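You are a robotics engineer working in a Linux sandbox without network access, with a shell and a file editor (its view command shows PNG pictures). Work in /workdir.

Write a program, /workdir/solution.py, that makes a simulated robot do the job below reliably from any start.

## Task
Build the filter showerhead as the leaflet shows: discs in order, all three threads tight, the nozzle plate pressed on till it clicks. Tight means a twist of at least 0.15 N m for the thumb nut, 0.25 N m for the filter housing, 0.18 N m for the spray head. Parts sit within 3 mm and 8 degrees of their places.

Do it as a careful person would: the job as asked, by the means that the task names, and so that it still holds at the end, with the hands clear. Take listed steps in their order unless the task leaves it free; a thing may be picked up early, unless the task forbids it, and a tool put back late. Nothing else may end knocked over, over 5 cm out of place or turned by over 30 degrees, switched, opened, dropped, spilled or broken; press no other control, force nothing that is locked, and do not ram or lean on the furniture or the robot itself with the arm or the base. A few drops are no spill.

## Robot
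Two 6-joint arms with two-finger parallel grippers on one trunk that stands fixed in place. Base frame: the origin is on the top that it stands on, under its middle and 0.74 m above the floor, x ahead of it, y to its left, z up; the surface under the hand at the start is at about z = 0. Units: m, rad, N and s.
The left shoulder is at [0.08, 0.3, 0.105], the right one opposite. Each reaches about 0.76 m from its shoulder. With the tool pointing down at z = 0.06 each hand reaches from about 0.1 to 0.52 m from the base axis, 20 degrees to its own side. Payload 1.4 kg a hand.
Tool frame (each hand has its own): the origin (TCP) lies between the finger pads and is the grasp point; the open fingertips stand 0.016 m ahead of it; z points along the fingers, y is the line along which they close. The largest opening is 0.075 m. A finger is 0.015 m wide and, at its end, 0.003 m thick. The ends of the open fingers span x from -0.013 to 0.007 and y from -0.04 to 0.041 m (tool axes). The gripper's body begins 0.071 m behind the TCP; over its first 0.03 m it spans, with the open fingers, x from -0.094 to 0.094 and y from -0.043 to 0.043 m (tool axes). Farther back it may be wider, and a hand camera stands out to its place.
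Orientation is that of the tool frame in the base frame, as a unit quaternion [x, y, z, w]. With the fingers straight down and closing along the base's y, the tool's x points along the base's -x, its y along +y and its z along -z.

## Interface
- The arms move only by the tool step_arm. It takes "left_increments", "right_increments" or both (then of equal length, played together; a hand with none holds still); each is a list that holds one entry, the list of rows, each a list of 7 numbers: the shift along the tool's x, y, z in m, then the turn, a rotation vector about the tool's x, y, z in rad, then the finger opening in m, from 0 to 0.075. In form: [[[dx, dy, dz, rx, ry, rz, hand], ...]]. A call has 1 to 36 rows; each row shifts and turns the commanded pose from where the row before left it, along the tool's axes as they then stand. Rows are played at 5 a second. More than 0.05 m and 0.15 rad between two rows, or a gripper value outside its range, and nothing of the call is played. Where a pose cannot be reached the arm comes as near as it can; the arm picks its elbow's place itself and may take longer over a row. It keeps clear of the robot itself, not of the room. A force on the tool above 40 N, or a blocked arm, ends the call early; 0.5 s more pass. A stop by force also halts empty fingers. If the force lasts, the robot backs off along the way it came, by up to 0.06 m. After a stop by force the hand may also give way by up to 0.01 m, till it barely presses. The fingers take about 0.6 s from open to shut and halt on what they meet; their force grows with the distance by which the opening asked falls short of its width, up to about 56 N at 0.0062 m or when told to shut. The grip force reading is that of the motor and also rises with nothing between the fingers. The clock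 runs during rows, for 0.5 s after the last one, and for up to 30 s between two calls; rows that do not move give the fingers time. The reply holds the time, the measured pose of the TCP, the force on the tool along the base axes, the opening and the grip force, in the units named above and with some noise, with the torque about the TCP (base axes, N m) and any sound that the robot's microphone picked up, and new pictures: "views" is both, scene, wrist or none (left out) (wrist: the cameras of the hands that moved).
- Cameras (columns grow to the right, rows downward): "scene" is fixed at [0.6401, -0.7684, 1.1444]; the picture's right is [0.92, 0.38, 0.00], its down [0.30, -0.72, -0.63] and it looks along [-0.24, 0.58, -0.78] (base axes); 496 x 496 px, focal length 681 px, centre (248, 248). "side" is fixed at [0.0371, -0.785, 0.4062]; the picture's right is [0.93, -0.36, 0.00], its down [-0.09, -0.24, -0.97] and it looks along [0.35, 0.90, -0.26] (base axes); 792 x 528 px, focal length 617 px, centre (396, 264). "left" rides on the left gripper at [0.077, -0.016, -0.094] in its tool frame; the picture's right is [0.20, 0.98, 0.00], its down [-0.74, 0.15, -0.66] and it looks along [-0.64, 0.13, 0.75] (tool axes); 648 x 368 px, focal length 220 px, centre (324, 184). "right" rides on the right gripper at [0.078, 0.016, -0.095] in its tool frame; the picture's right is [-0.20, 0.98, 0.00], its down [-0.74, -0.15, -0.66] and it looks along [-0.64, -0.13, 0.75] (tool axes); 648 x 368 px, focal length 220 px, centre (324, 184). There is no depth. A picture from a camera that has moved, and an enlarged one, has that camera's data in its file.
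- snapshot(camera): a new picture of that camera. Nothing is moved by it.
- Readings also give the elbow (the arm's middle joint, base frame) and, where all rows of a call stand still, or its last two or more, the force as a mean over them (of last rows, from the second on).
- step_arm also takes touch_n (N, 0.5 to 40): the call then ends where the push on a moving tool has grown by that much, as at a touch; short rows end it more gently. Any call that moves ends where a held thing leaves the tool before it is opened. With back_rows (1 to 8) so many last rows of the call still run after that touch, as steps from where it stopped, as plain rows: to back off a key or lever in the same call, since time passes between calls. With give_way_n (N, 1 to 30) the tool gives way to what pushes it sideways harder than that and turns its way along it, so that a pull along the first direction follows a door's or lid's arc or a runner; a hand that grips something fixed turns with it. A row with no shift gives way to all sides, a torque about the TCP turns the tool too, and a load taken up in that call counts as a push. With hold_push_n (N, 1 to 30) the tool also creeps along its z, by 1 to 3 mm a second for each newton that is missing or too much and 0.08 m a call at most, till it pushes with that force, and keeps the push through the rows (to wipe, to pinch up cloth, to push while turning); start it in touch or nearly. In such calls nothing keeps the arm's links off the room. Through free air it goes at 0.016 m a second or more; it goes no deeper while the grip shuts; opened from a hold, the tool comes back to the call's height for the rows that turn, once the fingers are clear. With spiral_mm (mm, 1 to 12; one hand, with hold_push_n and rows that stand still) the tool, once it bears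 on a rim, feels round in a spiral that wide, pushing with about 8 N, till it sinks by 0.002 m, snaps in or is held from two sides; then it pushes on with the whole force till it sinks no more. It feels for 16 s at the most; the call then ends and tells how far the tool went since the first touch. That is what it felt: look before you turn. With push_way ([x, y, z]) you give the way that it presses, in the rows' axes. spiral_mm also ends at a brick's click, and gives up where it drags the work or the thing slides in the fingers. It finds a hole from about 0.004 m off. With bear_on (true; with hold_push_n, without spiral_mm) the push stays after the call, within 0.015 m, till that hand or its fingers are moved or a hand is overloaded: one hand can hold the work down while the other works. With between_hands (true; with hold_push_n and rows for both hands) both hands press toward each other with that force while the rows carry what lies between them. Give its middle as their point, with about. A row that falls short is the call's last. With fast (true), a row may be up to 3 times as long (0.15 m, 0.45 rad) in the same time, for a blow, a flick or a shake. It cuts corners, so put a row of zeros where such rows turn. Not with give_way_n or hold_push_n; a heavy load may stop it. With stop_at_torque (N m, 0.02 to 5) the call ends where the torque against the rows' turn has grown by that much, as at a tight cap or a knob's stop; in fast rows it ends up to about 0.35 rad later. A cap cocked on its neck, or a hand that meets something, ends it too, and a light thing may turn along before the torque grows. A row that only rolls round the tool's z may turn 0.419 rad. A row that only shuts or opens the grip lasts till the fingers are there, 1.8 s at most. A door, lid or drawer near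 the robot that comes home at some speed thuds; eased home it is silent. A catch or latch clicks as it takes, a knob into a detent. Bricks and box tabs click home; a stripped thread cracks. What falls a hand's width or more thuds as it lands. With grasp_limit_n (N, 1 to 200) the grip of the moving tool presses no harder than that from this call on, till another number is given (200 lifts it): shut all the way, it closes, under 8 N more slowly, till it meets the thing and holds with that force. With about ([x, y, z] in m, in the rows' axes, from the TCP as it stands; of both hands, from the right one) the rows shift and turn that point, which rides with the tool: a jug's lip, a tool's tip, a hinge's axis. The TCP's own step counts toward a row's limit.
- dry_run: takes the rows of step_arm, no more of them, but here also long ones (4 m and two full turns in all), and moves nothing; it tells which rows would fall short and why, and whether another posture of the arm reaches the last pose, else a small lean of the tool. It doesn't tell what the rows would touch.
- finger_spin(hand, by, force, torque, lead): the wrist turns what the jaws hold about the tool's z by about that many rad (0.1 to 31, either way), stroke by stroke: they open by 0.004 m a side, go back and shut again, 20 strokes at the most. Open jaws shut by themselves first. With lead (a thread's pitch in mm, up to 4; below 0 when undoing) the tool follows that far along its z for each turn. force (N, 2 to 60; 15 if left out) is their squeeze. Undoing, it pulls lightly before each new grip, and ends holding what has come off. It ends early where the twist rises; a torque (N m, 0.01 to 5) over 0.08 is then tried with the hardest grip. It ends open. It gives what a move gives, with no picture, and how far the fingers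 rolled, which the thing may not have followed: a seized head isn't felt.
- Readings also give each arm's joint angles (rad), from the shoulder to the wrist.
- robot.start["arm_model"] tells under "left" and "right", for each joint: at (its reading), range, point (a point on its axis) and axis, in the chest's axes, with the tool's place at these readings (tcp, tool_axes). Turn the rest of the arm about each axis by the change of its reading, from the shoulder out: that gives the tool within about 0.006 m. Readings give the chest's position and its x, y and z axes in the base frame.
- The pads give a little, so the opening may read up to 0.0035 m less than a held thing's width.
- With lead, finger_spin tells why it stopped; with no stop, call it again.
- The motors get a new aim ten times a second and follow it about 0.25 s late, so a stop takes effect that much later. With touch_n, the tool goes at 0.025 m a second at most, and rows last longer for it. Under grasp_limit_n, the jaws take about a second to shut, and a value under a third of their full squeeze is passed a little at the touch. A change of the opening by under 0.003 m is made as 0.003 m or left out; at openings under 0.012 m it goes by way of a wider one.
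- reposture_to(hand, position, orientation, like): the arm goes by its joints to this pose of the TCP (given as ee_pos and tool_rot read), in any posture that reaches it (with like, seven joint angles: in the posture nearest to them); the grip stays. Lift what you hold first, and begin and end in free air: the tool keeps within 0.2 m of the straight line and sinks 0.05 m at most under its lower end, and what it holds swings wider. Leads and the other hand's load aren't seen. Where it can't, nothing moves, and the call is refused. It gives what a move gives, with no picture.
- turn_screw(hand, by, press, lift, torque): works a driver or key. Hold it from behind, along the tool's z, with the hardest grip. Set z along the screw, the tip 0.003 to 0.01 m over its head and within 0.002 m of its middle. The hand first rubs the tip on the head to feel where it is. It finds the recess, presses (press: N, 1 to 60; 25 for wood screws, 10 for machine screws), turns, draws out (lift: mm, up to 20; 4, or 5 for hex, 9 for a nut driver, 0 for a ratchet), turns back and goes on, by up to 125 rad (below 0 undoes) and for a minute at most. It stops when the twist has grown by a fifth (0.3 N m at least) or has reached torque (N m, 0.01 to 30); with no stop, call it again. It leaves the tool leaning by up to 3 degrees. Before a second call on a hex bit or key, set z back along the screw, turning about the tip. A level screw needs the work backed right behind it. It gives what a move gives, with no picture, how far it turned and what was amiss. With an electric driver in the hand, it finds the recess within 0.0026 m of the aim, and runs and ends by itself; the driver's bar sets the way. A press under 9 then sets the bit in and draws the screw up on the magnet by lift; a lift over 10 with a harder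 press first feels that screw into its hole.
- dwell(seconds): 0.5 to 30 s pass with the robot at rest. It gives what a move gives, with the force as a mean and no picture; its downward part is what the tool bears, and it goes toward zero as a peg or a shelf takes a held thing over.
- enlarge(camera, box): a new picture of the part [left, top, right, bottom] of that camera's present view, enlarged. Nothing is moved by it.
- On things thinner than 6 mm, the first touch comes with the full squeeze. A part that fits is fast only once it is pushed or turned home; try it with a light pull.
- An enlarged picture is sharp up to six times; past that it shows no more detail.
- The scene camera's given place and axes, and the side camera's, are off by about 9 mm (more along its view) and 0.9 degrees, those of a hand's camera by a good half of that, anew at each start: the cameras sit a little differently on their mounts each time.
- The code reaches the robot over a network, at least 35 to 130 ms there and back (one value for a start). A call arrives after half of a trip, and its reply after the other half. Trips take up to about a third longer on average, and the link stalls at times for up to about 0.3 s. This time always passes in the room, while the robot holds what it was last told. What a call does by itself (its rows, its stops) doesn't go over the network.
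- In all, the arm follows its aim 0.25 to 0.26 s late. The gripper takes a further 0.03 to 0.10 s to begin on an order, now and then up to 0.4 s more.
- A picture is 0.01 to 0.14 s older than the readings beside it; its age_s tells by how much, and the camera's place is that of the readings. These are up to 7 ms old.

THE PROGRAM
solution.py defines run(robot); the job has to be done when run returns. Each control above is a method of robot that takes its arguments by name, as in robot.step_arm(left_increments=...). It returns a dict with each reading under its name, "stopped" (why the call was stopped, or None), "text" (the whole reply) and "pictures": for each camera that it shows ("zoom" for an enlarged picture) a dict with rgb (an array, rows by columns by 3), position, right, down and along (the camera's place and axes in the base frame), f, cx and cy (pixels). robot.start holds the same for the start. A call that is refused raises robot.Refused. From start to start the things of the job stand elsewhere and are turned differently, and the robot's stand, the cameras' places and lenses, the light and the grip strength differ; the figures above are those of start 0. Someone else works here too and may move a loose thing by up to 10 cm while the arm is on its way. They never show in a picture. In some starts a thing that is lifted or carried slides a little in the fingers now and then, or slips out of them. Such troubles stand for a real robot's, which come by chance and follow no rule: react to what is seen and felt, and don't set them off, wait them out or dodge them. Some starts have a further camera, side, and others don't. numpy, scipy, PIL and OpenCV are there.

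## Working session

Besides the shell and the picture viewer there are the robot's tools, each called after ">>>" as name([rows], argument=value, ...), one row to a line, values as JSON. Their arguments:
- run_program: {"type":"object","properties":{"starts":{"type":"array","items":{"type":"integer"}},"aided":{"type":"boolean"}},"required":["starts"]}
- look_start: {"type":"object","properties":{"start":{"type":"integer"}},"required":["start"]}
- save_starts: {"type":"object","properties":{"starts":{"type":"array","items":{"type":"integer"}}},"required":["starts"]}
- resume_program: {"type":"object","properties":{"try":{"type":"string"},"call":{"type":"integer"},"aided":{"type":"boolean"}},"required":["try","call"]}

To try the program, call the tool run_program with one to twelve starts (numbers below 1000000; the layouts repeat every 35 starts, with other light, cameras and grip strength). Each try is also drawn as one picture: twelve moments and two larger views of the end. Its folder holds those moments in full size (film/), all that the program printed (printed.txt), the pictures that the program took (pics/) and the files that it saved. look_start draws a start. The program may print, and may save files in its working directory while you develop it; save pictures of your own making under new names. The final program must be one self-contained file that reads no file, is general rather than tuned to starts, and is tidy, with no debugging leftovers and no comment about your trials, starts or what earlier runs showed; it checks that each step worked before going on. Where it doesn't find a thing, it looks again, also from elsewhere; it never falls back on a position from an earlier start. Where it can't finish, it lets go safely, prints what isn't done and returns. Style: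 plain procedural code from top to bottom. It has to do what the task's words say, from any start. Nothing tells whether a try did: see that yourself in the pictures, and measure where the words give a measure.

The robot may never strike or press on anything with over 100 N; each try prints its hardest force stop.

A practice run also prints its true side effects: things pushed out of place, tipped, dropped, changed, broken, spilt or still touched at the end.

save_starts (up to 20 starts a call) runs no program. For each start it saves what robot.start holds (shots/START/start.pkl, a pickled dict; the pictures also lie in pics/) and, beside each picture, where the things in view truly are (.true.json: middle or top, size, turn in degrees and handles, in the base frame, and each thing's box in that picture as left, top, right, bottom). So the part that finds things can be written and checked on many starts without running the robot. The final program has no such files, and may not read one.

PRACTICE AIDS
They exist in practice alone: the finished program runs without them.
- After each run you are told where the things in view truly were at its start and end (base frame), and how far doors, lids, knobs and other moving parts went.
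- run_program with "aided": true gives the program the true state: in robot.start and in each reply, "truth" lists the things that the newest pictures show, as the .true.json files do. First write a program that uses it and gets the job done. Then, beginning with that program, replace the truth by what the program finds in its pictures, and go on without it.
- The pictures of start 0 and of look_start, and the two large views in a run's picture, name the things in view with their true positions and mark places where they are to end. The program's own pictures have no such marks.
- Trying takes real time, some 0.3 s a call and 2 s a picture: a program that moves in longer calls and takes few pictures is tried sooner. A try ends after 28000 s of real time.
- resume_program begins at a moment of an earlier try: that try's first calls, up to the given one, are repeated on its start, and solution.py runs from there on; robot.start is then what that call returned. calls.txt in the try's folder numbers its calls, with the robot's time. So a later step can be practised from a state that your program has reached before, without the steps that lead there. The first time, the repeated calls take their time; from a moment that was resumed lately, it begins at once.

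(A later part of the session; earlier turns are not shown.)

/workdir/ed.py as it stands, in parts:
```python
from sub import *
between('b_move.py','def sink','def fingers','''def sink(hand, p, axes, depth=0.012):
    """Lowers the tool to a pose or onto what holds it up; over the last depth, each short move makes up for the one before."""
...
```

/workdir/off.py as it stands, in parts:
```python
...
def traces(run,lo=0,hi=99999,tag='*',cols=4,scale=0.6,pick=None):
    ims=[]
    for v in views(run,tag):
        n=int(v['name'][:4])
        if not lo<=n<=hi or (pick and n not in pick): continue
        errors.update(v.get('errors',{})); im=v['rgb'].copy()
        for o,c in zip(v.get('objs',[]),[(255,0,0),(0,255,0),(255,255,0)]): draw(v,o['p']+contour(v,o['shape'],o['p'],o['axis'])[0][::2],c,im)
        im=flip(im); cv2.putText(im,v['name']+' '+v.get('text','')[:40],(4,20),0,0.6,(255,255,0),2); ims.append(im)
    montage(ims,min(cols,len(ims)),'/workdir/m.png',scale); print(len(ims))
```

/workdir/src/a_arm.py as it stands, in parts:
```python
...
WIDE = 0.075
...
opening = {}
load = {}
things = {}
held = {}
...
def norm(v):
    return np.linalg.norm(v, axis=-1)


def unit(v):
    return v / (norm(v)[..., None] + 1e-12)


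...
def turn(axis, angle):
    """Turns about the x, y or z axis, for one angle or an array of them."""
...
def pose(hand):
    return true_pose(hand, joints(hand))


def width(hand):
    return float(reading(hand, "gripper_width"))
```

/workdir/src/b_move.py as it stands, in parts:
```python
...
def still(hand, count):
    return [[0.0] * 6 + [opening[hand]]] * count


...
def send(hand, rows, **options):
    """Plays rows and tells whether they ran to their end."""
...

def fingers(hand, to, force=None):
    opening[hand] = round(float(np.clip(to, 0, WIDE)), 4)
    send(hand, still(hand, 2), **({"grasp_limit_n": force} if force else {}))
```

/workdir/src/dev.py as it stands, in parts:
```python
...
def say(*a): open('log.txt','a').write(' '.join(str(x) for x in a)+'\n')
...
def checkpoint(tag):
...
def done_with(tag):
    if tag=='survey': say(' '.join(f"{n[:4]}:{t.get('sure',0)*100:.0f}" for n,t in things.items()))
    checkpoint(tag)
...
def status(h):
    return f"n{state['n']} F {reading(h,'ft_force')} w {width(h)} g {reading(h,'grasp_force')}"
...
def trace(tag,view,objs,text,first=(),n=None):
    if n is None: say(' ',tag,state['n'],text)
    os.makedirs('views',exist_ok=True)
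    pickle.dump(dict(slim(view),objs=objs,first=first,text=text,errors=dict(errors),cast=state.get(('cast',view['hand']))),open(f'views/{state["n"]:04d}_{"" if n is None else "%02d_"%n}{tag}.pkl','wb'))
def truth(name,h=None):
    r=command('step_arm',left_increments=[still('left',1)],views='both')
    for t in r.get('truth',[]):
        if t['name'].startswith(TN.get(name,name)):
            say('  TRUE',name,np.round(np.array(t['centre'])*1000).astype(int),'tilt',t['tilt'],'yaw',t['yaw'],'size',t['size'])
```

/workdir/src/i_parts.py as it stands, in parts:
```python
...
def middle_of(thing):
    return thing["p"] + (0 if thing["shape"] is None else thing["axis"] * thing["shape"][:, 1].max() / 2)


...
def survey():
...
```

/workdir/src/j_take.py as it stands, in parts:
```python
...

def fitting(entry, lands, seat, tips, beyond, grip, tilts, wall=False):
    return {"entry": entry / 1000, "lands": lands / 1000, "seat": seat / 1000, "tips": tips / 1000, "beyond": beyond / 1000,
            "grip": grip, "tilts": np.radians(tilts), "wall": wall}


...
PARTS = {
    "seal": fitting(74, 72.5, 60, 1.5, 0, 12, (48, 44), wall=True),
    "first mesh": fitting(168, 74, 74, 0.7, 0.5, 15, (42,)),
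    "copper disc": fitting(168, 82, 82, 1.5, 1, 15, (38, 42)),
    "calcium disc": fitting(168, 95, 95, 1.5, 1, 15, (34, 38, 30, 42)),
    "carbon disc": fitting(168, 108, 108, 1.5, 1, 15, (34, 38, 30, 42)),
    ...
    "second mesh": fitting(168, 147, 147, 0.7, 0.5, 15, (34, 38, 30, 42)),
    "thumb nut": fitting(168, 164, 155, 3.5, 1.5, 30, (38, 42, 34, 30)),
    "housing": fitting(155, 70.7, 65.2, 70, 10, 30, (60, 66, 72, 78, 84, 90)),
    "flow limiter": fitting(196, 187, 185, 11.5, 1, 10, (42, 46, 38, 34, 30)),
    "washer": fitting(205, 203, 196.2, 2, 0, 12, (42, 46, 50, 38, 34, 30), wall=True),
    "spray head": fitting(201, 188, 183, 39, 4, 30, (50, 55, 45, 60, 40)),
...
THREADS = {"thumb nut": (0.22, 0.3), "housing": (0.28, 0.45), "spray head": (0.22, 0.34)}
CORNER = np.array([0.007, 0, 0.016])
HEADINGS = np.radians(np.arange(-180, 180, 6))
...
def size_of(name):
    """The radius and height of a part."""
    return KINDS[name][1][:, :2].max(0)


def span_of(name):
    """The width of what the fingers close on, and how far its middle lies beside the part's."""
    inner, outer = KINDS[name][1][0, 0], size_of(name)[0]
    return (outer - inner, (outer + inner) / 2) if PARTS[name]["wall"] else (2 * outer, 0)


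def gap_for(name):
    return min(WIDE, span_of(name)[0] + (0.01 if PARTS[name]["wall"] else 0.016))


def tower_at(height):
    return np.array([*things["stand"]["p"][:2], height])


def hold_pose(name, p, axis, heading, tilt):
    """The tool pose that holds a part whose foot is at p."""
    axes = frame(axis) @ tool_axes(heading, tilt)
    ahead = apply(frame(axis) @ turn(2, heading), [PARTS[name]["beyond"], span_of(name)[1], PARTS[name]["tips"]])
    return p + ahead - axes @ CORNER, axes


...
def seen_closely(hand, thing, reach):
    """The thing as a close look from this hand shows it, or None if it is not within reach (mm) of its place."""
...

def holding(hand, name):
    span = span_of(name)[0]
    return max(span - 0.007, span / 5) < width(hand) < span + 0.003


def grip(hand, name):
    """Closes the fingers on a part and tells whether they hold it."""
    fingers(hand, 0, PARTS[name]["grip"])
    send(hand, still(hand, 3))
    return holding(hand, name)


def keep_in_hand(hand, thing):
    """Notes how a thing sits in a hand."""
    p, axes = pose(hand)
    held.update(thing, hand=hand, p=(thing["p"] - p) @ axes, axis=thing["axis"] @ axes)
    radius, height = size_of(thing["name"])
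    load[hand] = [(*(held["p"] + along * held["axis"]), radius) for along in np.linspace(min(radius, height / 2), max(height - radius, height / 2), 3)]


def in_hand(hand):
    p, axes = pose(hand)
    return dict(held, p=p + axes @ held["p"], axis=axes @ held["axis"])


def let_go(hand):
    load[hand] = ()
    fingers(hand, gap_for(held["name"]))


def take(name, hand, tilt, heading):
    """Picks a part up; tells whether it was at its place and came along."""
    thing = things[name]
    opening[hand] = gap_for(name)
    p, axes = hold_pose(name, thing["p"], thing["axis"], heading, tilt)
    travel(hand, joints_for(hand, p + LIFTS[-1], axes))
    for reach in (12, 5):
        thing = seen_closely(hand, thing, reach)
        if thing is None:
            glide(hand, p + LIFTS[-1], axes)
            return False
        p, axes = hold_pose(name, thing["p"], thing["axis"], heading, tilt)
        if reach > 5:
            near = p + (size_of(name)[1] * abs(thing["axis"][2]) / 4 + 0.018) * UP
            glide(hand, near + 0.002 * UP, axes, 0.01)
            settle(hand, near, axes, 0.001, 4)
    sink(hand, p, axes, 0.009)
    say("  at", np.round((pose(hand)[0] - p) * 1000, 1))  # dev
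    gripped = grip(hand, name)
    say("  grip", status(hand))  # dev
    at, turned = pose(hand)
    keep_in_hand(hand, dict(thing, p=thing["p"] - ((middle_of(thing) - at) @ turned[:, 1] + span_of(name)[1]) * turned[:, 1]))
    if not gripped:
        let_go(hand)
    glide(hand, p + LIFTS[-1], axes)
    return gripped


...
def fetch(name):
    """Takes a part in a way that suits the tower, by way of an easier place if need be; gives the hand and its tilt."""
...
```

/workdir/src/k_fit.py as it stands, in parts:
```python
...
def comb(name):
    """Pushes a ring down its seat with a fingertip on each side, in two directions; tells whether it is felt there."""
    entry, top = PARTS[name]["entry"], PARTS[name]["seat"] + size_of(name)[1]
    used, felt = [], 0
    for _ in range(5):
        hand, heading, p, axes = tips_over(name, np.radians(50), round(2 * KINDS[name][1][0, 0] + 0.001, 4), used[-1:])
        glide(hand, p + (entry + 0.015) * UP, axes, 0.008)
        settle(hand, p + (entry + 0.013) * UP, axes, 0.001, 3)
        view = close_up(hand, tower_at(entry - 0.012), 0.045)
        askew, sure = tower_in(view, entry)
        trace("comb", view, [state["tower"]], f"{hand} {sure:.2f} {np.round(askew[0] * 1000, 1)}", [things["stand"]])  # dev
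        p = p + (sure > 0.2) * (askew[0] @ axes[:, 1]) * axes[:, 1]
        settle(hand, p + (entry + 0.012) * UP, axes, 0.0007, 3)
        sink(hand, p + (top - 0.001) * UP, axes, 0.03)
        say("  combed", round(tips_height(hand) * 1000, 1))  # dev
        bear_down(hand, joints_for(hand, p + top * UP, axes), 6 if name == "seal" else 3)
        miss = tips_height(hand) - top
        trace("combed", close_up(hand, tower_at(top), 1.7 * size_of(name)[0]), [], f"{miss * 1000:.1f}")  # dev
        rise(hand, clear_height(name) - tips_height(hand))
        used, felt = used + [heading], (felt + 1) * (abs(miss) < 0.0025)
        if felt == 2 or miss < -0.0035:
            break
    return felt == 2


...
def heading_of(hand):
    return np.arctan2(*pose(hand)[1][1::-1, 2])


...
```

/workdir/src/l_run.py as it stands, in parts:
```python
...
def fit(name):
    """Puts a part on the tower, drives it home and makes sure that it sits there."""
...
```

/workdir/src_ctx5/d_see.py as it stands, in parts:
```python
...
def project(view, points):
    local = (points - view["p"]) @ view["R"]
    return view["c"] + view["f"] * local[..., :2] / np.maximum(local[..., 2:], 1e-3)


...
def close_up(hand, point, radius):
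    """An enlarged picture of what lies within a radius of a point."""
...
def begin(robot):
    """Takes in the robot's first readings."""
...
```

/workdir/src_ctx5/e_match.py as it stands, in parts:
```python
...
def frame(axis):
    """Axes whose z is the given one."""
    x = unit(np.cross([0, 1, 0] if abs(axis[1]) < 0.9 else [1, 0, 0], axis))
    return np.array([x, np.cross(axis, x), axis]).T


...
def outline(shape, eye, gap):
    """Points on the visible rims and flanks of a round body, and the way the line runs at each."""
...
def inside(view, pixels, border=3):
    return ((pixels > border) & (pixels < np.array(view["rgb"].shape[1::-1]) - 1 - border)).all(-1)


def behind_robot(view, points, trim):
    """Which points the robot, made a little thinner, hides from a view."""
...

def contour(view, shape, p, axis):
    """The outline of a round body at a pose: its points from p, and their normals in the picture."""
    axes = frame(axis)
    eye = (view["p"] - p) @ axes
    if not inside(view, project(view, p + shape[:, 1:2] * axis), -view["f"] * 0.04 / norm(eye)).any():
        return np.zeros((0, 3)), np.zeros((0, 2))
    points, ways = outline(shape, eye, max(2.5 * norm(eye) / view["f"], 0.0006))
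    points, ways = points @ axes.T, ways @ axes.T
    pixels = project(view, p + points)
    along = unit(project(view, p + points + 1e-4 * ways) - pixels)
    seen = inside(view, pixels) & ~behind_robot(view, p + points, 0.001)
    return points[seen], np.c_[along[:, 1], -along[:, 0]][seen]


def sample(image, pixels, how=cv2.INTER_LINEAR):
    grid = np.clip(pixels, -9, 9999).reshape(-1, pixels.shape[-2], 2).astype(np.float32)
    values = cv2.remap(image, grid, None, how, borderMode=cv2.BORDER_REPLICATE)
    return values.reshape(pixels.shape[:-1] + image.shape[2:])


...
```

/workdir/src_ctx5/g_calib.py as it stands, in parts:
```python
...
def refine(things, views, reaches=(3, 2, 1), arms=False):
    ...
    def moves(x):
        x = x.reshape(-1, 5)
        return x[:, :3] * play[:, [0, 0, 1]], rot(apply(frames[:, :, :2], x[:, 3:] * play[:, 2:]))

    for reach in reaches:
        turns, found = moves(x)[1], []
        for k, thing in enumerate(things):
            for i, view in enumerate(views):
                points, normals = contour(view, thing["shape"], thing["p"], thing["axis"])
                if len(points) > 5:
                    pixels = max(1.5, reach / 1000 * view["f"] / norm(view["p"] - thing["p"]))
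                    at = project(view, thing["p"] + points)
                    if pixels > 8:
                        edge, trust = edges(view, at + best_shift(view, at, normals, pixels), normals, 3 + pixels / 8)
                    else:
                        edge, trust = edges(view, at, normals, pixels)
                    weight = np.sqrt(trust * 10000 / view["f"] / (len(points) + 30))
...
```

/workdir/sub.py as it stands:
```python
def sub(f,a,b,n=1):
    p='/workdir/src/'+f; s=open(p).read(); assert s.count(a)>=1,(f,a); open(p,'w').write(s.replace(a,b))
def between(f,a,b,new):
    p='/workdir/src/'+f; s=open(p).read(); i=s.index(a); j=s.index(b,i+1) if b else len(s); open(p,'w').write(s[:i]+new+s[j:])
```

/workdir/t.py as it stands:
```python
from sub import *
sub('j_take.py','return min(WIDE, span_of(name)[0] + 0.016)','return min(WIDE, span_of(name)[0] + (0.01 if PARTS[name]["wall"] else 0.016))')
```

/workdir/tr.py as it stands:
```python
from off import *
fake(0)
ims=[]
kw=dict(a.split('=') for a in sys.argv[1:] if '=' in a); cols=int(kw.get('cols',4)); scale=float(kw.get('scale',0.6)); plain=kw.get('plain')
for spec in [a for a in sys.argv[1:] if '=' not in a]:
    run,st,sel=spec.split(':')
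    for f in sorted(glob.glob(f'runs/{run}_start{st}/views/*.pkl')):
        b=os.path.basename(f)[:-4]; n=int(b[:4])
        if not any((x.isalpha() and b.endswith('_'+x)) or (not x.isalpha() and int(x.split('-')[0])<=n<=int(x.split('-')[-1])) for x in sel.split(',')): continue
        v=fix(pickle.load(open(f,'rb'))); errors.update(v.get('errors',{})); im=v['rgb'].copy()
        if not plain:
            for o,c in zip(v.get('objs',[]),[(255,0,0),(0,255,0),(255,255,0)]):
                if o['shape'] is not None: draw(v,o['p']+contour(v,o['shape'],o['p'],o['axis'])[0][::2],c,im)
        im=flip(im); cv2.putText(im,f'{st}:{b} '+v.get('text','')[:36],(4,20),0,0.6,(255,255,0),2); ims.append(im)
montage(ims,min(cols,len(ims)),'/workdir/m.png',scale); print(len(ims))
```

```bash
cd /workdir; cp -r src src_ctx6; cat > ed1.py <<'EOF'
from sub import *
between('b_move.py','def fingers(',None,'''def fingers(hand, to, force=None, step=1.0):
    """Opens or shuts the fingers, by steps of at least the given size if there is one."""
    gaps = np.linspace(opening[hand], to, int(abs(to - opening[hand]) / step) + 1)[1:-1]
    opening[hand] = round(float(to), 4)
    send(hand, [[0.0] * 6 + [round(gap, 4)] for gap in gaps.tolist()] + still(hand, 2), **({"grasp_limit_n": force} if force else {}))
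''')
between('e_match.py','def contour(','def sample(','''def dented(points, thing):
    """Points of a thing, from its foot, as they lie while its dent, a vector, presses it in from two sides."""
    if "dent" not in thing:
        return points
    bulge = np.cross(thing["axis"], thing["dent"])
    out = unit(points - np.outer(points @ thing["axis"], thing["axis"]))
    return points + 0.8 * np.outer((out @ unit(bulge)) ** 3, bulge) - np.outer((out @ unit(thing["dent"])) ** 3, thing["dent"])


def contour(view, thing):
    """The outline of a round thing: its points from its foot, and their normals in the picture."""
    shape, p, axes = thing["shape"], thing["p"], frame(thing["axis"])
    eye = (view["p"] - p) @ axes
    if not inside(view, project(view, p + shape[:, 1:2] * thing["axis"]), -view["f"] * 0.04 / norm(eye)).any():
        return np.zeros((0, 3)), np.zeros((0, 2))
    points, ways = outline(shape, eye, max(2.5 * norm(eye) / view["f"], 0.0006))
    points, onward = dented(points @ axes.T, thing), dented((points + 1e-4 * ways) @ axes.T, thing)
    pixels = project(view, p + points)
    along = unit(project(view, p + onward) - pixels)
    seen = inside(view, pixels) & ~behind_robot(view, p + points, 0.001)
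    return points[seen], np.c_[along[:, 1], -along[:, 0]][seen]


''')
sub('g_calib.py','contour(view, thing["shape"], thing["p"], thing["axis"])','contour(view, thing)')
sub('j_take.py','grip, tilts, wall=False):','grip, tilts):')
sub('j_take.py',', "wall": wall}','}')
sub('j_take.py','"seal": fitting(74, 72.5, 60, 1.5, 0, 12, (48, 44), wall=True)','"seal": fitting(74, 77, 60, 1, 1, 15, (48, 44))')
sub('j_take.py','"washer": fitting(205, 203, 196.2, 2, 0, 12, (42, 46, 50, 38, 34, 30), wall=True)','"washer": fitting(205, 208, 196.2, 1, 1, 15, (42, 46, 50, 38, 34, 30))')
sub('j_take.py','155, 3.5, 1.5, 30,','155, 3.5, 1.5, 40,')
sub('j_take.py','CORNER = ','''# For each rubber ring: the opening at which the fingers carry it, and the force (N) that pushes it home.
RINGS = {"seal": (0.042, 6), "washer": (0.015, 3)}
CORNER = ''')
between('j_take.py','def span_of(','def tower_at(','''def gap_for(name):
    return min(WIDE, 2 * size_of(name)[0] + 0.016)


''')
sub('j_take.py','span_of(name)[1], PARTS[name]["tips"]','0, PARTS[name]["tips"]')
between('j_take.py','def holding(','def keep_in_hand(','''def grip(hand, name):
    """Closes the fingers on a part and tells whether they hold it."""
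    across = 2 * size_of(name)[0]
    fingers(hand, RINGS[name][0] if name in RINGS else 0, PARTS[name]["grip"], 0.0031 if name in RINGS else 1)
    send(hand, still(hand, 3))
    return name in RINGS or across - 0.007 < width(hand) < across + 0.003


''')
between('j_take.py','def in_hand(','def take(','''def in_hand(hand):
    p, axes = pose(hand)
    thing = dict(held, p=p + axes @ held["p"], axis=axes @ held["axis"])
    return dict(thing, dent=axes[:, 1] * (size_of(held["name"])[0] - width(hand) / 2)) if held["name"] in RINGS else thing


def let_go(hand):
    load[hand] = ()
    fingers(hand, gap_for(held["name"]), step=0.0031 if held["name"] in RINGS else 1)


''')
sub('j_take.py','((middle_of(thing) - at) @ turned[:, 1] + span_of(name)[1]) * turned[:, 1]','(middle_of(thing) - at) @ turned[:, 1] * turned[:, 1]')
sub('j_take.py','held.update(thing, hand=hand,','held.clear()\n    held.update(thing, hand=hand,')
sub('k_fit.py','6 if name == "seal" else 3)','RINGS[name][1])')
sub('l_run.py','PARTS[name]["wall"]','name in RINGS')
EOF
python3 ed1.py; sed -i "s/contour(v,o\['shape'\],o\['p'\],o\['axis'\])/contour(v,o)/" tr.py; grep -n "contour\|span_of\|holding\|wall" src/*.py off.py | grep -v "^src/e_match"; cat off.py | head -60
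cat > e29.py <<'EOF'
_let_go=let_go
def let_go(hand):
    if held['name']=='seal': trace("held", close_up(hand, in_hand(hand)['p'], 0.05), [in_hand(hand)], status(hand))
    _let_go(hand)
    if held['name']=='seal': trace("held", close_up(hand, in_hand(hand)['p'], 0.05), [], 'released'); truth('seal')
def run(robot):
    begin(robot); survey(); done_with('survey')
    try: fit('seal')
    except Trouble as t: say('TROUBLE',t)
    truth('seal'); checkpoint('seal')
    name='washer'; truth(name); say(np.round(things[name]['p']*1000,1),things[name]['axis'])
    try:
        hand,tilt=fetch(name)
        t=seen_closely(hand,in_hand(hand),4); p,A=pose(hand)
        say('  inhand',t and np.round((t['p']-in_hand(hand)['p'])@turn(2,heading_of(hand))*1000,1),status(hand))
    except Trouble as t: say('TROUBLE',t)
    truth(name)
EOF
sh mk.sh e29.py; python3 -c "import solution"
```

```text
src/f_colour.py:78:        area, hull = cv2.contourArea(border), cv2.contourArea(cv2.convexHull(border))
src/g_calib.py:95:                points, normals = contour(view, thing)
off.py:36:            ax=A@ax0; P,nr=contour(v,S,p,ax); E,wt=edges(v,project(v,p+P),nr,w)
off.py:48:    return d,p,A@ax0,W,[flip(draw(v,p+contour(v,sh(d),p,A@ax0)[0])) for v in W]
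off.py:82:        for o,c in zip(v.get('objs',[]),[(255,0,0),(0,255,0),(255,255,0)]): draw(v,o['p']+contour(v,o['shape'],o['p'],o['axis'])[0][::2],c,im)
import pickle,sys,numpy as np,glob
exec(''.join(open(f).read() for f in sorted(glob.glob('/workdir/src/[a-z]_*.py'))+['/workdir/src/dev.py']))
from tools import montage
class Rb: pass
def fake(start):
    r=Rb(); r.start=pickle.load(open(f'/workdir/shots/{start}/start.pkl','rb')); begin(r)
def fix(v):
    o=v.get('other',REST); v['other']=o if isinstance(o,tuple) else (o,WIDE); return v
def views(run,tag="*"): return [fix(dict(pickle.load(open(f,"rb")),name=f.split("/")[-1][:-4])) for f in sorted(glob.glob(f"/workdir/runs/{run}{chr(42) if len(run)==3 else str()}/views/*_{tag}.pkl"))]
def flip(im): return np.ascontiguousarray(im[::-1,::-1])
def draw(v,X,col=(255,0,0),im=None,k=1):
    if im is None: im=cv2.resize(v['rgb'],None,fx=k,fy=k,interpolation=cv2.INTER_CUBIC)
    for u in (project(v,X)+0.5)*k-0.5:
        if abs(u).max()<5000: cv2.circle(im,tuple(np.round(u*16).astype(int)),8,col,-1,cv2.LINE_AA,4)
    return im
def gridpic(v,o,ax,r,z0,z1,s=0.0001,every=0.005):
    ax=np.array(ax,float); u=unit(np.cross(ax,v['p']-o))
    a,z=np.meshgrid(np.arange(-r,r,s),np.arange(z1,z0,-s)); m=project(v,o+a[...,None]*u+z[...,None]*ax).astype(np.float32)
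    im=cv2.remap(v['rgb'],m,None,2)
    for k in range(int(np.ceil(z0/every)),int(z1/every)+1):
        i=min(im.shape[0]-1,int(round((z1-k*every)/s))); im[i,::5]=(255,0,0); cv2.putText(im,str(round(k*every*1000)),(0,i),0,0.4,(255,255,0))
    for k in range(-int(r/every),int(r/every)+1): im[::5,min(im.shape[1]-1,int(round((r+k*every)/s)))]=(255,0,0)
    return im
def bundle(V,shapefn,d0,p0,ax0=UP,sp=(0.01,0.01,1e-5),sa=1e-5,sd=0.002,reaches=(12,8,5,3,2,1.5,1.5),group=None,sv=(0.001,0.003)):
    """dims d (mm), pose, per-view perturbation"""
    d0=np.array(d0,float); n=len(d0); group=group or list(range(len(V))); G=max(group)+1
    sig=np.r_[np.ones(n)*sd*1000,sp,[sa]*3,np.tile([sv[0]]*3+[sv[1]]*3,G)]; x=np.zeros(len(sig))
    def un(x):
        y=x*sig; W=[dict(v,p=v['p']+y[n+6+6*g:n+9+6*g],R=rot(y[n+9+6*g:n+12+6*g])@v['R']) for v,g in zip(V,group)]
        return d0+y[:n],np.array(p0)+y[n:n+3],rot(y[n+3:n+6]),W
    def sh(d): return np.array(shapefn(*d),float)*[0.001,0.001,1]
    for v in V: soft(v)
    for w in reaches:
        d,p,A,W=un(x); S=sh(d); M=[]
        for v in W:
            ax=A@ax0; P,nr=contour(v,S,p,ax); E,wt=edges(v,project(v,p+P),nr,w)
            z=P@ax; rad_=P-z[:,None]*ax; r=norm(rad_); rz=np.c_[r,z]
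            a,b=S[:-1,:2],S[1:,:2]; t=np.clip(((rz[:,None]-a)*(b-a)).sum(-1)/(((b-a)**2).sum(-1)+1e-14),0,1); k=norm(a+t[...,None]*(b-a)-rz[:,None]).argmin(1)
            M.append((unit(rad_)@A,k,t[np.arange(len(k)),k],nr,E,wt))
        def f(x):
            d,p,A,W=un(x); S=sh(d); out=[]
            for v,(u,k,t,nr,E,wt) in zip(W,M):
                rz=S[k,:2]+t[:,None]*(S[k+1,:2]-S[k,:2]); X=p+(u*rz[:,:1]+rz[:,1:]*ax0)@A.T
                out.append(((project(v,X)-E)*nr).sum(1)*wt)
            return np.r_[np.concatenate(out),0.3*np.repeat(x,10)]
        r=least_squares(f,x,loss='cauchy',f_scale=max(0.6,w/4),max_nfev=15); x=r.x
    d,p,A,W=un(x); print('dims',np.round(d,2),'p',np.round(p*1000,1),'ax',np.round(A@ax0,3),'res',np.median(abs(r.fun)).round(2))
    return d,p,A@ax0,W,[flip(draw(v,p+contour(v,sh(d),p,A@ax0)[0])) for v in W]
def top(v,c,z,r=0.07,s=0.0004):
    x,y=np.meshgrid(np.arange(-r,r,s),np.arange(r,-r,-s)); m=project(v,np.stack([x+c[0],y+c[1],0*x+z],-1)).astype(np.float32); im=cv2.remap(v['rgb'],m,None,2)
    k=int(0.01/s+.5); im[::k,::3]=255; im[::3,::k]=255
    return im
STARTS=[0,3,6,8,12,13,16,20,24,29,30,33]
WORLD=pickle.load(open('/workdir/W.pkl','rb'))
def survey_views(s,tag='wide'):
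    fake(s); V=views(f'020_start{s}',tag)
    for v in V: v.setdefault('other',REST); placed(v)
    if tag=='wide':
        for h in SIDE: find_cast([v for v in V if v['hand']==h])
    return V
```

>>> run_program(starts=[0,2,5,13], aided=true)

```text
start 0: the program ran to its end; ended at 268 s after 141 calls; force stops 0; side effects: filter washer is still touched; picture: runs/049_start0/film.png
truly, at the start (base frame, m): housing seal middle [0.332, -0.222, 0.019], turned -85.0 degrees; mesh screen middle [0.548, -0.107, 0.004], turned 136.0 degrees; copper filter disc middle [0.422, 0.104, 0.007], turned -140.0 degrees; calcium filter disc middle [0.309, 0.22, 0.007], turned 124.0 degrees; carbon filter disc middle [0.504, 0.269, 0.007], turned 155.0 degrees; clay filter disc middle [0.542, 0.103, 0.007], turned 165.0 degrees; zeolite filter disc middle [0.411, 0.199, 0.007], turned 30.0 degrees; mesh screen middle [0.247, 0.054, 0.004], turned -2.0 degrees; flow limiter middle [0.33, -0.131, 0.01], turned 85.0 degrees; rubber washer middle [0.34, -0.28, 0.02], turned -90.0 degrees; thumb nut middle [0.33, 0.102, 0.007], turned -65.0 degrees; filter housing middle [0.605, -0.172, 0.029], turned 79.0 degrees; spray head middle [0.299, -0.025, 0.031], turned 76.0 degrees; nozzle plate middle [0.427, -0.155, 0.007], turned -76.0 degrees; leaflet middle [0.715, 0.176, 0.133], turned -90.0 degrees
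truly, at the end (base frame, m): housing seal middle [0.334, -0.228, 0.02], turned -94.0 degrees; mesh screen middle [0.548, -0.107, 0.004], turned 136.0 degrees; copper filter disc middle [0.422, 0.104, 0.007], turned -140.0 degrees; calcium filter disc middle [0.309, 0.22, 0.007], turned 124.0 degrees; carbon filter disc middle [0.504, 0.269, 0.007], turned 155.0 degrees; clay filter disc middle [0.542, 0.103, 0.007], turned 165.0 degrees; zeolite filter disc middle [0.411, 0.199, 0.007], turned 30.0 degrees; mesh screen middle [0.247, 0.054, 0.004], turned -2.0 degrees; flow limiter middle [0.33, -0.131, 0.01], turned 85.0 degrees; rubber washer middle [0.338, -0.281, 0.096], turned -90.0 degrees; thumb nut middle [0.33, 0.102, 0.007], turned -65.0 degrees; filter housing middle [0.605, -0.172, 0.029], turned 79.0 degrees; spray head middle [0.299, -0.025, 0.031], turned 76.0 degrees; nozzle plate middle [0.427, -0.155, 0.007], turned -76.0 degrees

start 2: the program ran to its end; ended at 268 s after 140 calls; force stops 0; side effects: none; picture: runs/049_start2/film.png
truly, at the start (base frame, m): housing seal middle [0.34, -0.215, 0.02], turned -90.0 degrees; mesh screen middle [0.306, 0.05, 0.004], turned -8.0 degrees; copper filter disc middle [0.174, 0.219, 0.007], turned 117.0 degrees; calcium filter disc middle [0.514, -0.141, 0.007], turned -2.0 degrees; carbon filter disc middle [0.393, 0.057, 0.007], turned -52.0 degrees; clay filter disc middle [0.225, 0.084, 0.007], turned -126.0 degrees; zeolite filter disc middle [0.443, 0.291, 0.007], turned -33.0 degrees; mesh screen middle [0.505, -0.015, 0.004], turned 82.0 degrees; flow limiter middle [0.457, -0.177, 0.01], turned 42.0 degrees; rubber washer middle [0.34, -0.28, 0.02], turned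 -90.0 degrees; thumb nut middle [0.44, 0.129, 0.007], turned -9.0 degrees; filter housing middle [0.554, -0.393, 0.029], turned -13.0 degrees; spray head middle [0.293, -0.123, 0.031], turned -63.0 degrees; nozzle plate middle [0.334, -0.477, 0.007], turned -164.0 degrees; leaflet middle [0.672, 0.128, 0.133], turned -90.0 degrees
truly, at the end (base frame, m): housing seal middle [0.341, -0.216, 0.02], turned -93.0 degrees; mesh screen middle [0.306, 0.05, 0.004], turned -8.0 degrees; copper filter disc middle [0.174, 0.219, 0.007], turned 117.0 degrees; calcium filter disc middle [0.514, -0.141, 0.007], turned -2.0 degrees; carbon filter disc middle [0.393, 0.057, 0.007], turned -52.0 degrees; clay filter disc middle [0.225, 0.084, 0.007], turned -126.0 degrees; zeolite filter disc middle [0.443, 0.291, 0.007], turned -33.0 degrees; mesh screen middle [0.505, -0.015, 0.004], turned 82.0 degrees; flow limiter middle [0.457, -0.177, 0.01], turned 42.0 degrees; rubber washer middle [0.339, -0.28, 0.019], turned -93.0 degrees; thumb nut middle [0.44, 0.129, 0.007], turned -9.0 degrees; filter housing middle [0.554, -0.393, 0.029], turned -13.0 degrees; spray head middle [0.293, -0.123, 0.031], turned -63.0 degrees; nozzle plate middle [0.334, -0.477, 0.007], turned -164.0 degrees

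start 5: the program ran to its end; ended at 305 s after 170 calls; force stops 0; side effects: filter washer is still touched; picture: runs/049_start5/film.png
truly, at the start (base frame, m): housing seal middle [0.29, -0.165, 0.02], turned -90.0 degrees; copper filter disc middle [0.337, 0.367, 0.007], turned 33.0 degrees; calcium filter disc middle [0.458, -0.046, 0.007], turned -131.0 degrees; carbon filter disc middle [0.321, 0.213, 0.007], turned -31.0 degrees; clay filter disc middle [0.399, 0.167, 0.007], turned -167.0 degrees; zeolite filter disc middle [0.232, 0.242, 0.007], turned 163.0 degrees; mesh screen middle [0.399, 0.289, 0.004], turned 11.0 degrees; flow limiter middle [0.296, -0.37, 0.01], turned 5.0 degrees; rubber washer middle [0.282, -0.233, 0.016], turned -83.0 degrees; thumb nut middle [0.483, 0.194, 0.007], turned 160.0 degrees; filter housing middle [0.576, -0.175, 0.029], turned 85.0 degrees; spray head middle [0.45, -0.27, 0.031], turned -165.0 degrees; nozzle plate middle [0.393, -0.376, 0.007], turned 51.0 degrees; leaflet middle [0.643, 0.159, 0.133], turned -86.0 degrees; masking tape middle [0.68, -0.56, 0.013], turned -95.0 degrees
truly, at the end (base frame, m): housing seal middle [0.29, -0.164, 0.02], turned -92.0 degrees; mesh screen middle [0.246, 0.003, 0.004], turned 132.0 degrees; copper filter disc middle [0.337, 0.367, 0.007], turned 33.0 degrees; calcium filter disc middle [0.458, -0.046, 0.007], turned -131.0 degrees; carbon filter disc middle [0.321, 0.213, 0.007], turned -31.0 degrees; clay filter disc middle [0.399, 0.167, 0.007], turned -167.0 degrees; zeolite filter disc middle [0.232, 0.242, 0.007], turned 163.0 degrees; mesh screen middle [0.399, 0.289, 0.004], turned 11.0 degrees; flow limiter middle [0.296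, -0.37, 0.01], turned 5.0 degrees; rubber washer middle [0.186, -0.161, 0.078], turned -71.0 degrees; thumb nut middle [0.483, 0.194, 0.007], turned 160.0 degrees; filter housing middle [0.576, -0.175, 0.029], turned 85.0 degrees; spray head middle [0.45, -0.27, 0.031], turned -165.0 degrees; nozzle plate middle [0.393, -0.376, 0.007], turned 51.0 degrees

start 13: the program ran to its end; ended at 333 s after 195 calls; force stops 0; side effects: filter washer is still touched; picture: runs/049_start13/film.png
truly, at the start (base frame, m): housing seal middle [0.351, -0.219, 0.019], turned -93.0 degrees; mesh screen middle [0.52, 0.139, 0.004], turned -164.0 degrees; copper filter disc middle [0.49, 0.333, 0.007], turned 81.0 degrees; calcium filter disc middle [0.325, 0.108, 0.007], turned 118.0 degrees; carbon filter disc middle [0.454, 0.245, 0.007], turned -145.0 degrees; clay filter disc middle [0.217, 0.084, 0.007], turned 78.0 degrees; zeolite filter disc middle [0.305, 0.206, 0.007], turned -119.0 degrees; mesh screen middle [0.314, -0.047, 0.004], turned 84.0 degrees; flow limiter middle [0.566, -0.163, 0.01], turned 118.0 degrees; rubber washer middle [0.34, -0.28, 0.02], turned -90.0 degrees; thumb nut middle [0.536, 0.218, 0.007], turned 102.0 degrees; filter housing middle [0.204, -0.409, 0.029], turned 137.0 degrees; spray head middle [0.524, 0.011, 0.031], turned 78.0 degrees; nozzle plate middle [0.494, -0.117, 0.007], turned -17.0 degrees; leaflet middle [0.697, 0.143, 0.133], turned -91.0 degrees
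truly, at the end (base frame, m): housing seal middle [0.349, -0.23, 0.017], turned -75.0 degrees; mesh screen middle [0.52, 0.139, 0.004], turned -164.0 degrees; copper filter disc middle [0.49, 0.333, 0.007], turned 81.0 degrees; calcium filter disc middle [0.325, 0.108, 0.007], turned 118.0 degrees; carbon filter disc middle [0.454, 0.245, 0.007], turned -145.0 degrees; clay filter disc middle [0.217, 0.084, 0.007], turned 78.0 degrees; zeolite filter disc middle [0.305, 0.206, 0.007], turned -119.0 degrees; mesh screen middle [0.314, -0.047, 0.004], turned 84.0 degrees; flow limiter middle [0.566, -0.163, 0.01], turned 118.0 degrees; rubber washer middle [0.338, -0.28, 0.097], turned -95.0 degrees; thumb nut middle [0.536, 0.218, 0.007], turned 102.0 degrees; filter housing middle [0.204, -0.409, 0.029], turned 137.0 degrees; spray head middle [0.524, 0.011, 0.031], turned 78.0 degrees; nozzle plate middle [0.494, -0.117, 0.007], turned -17.0 degrees
```

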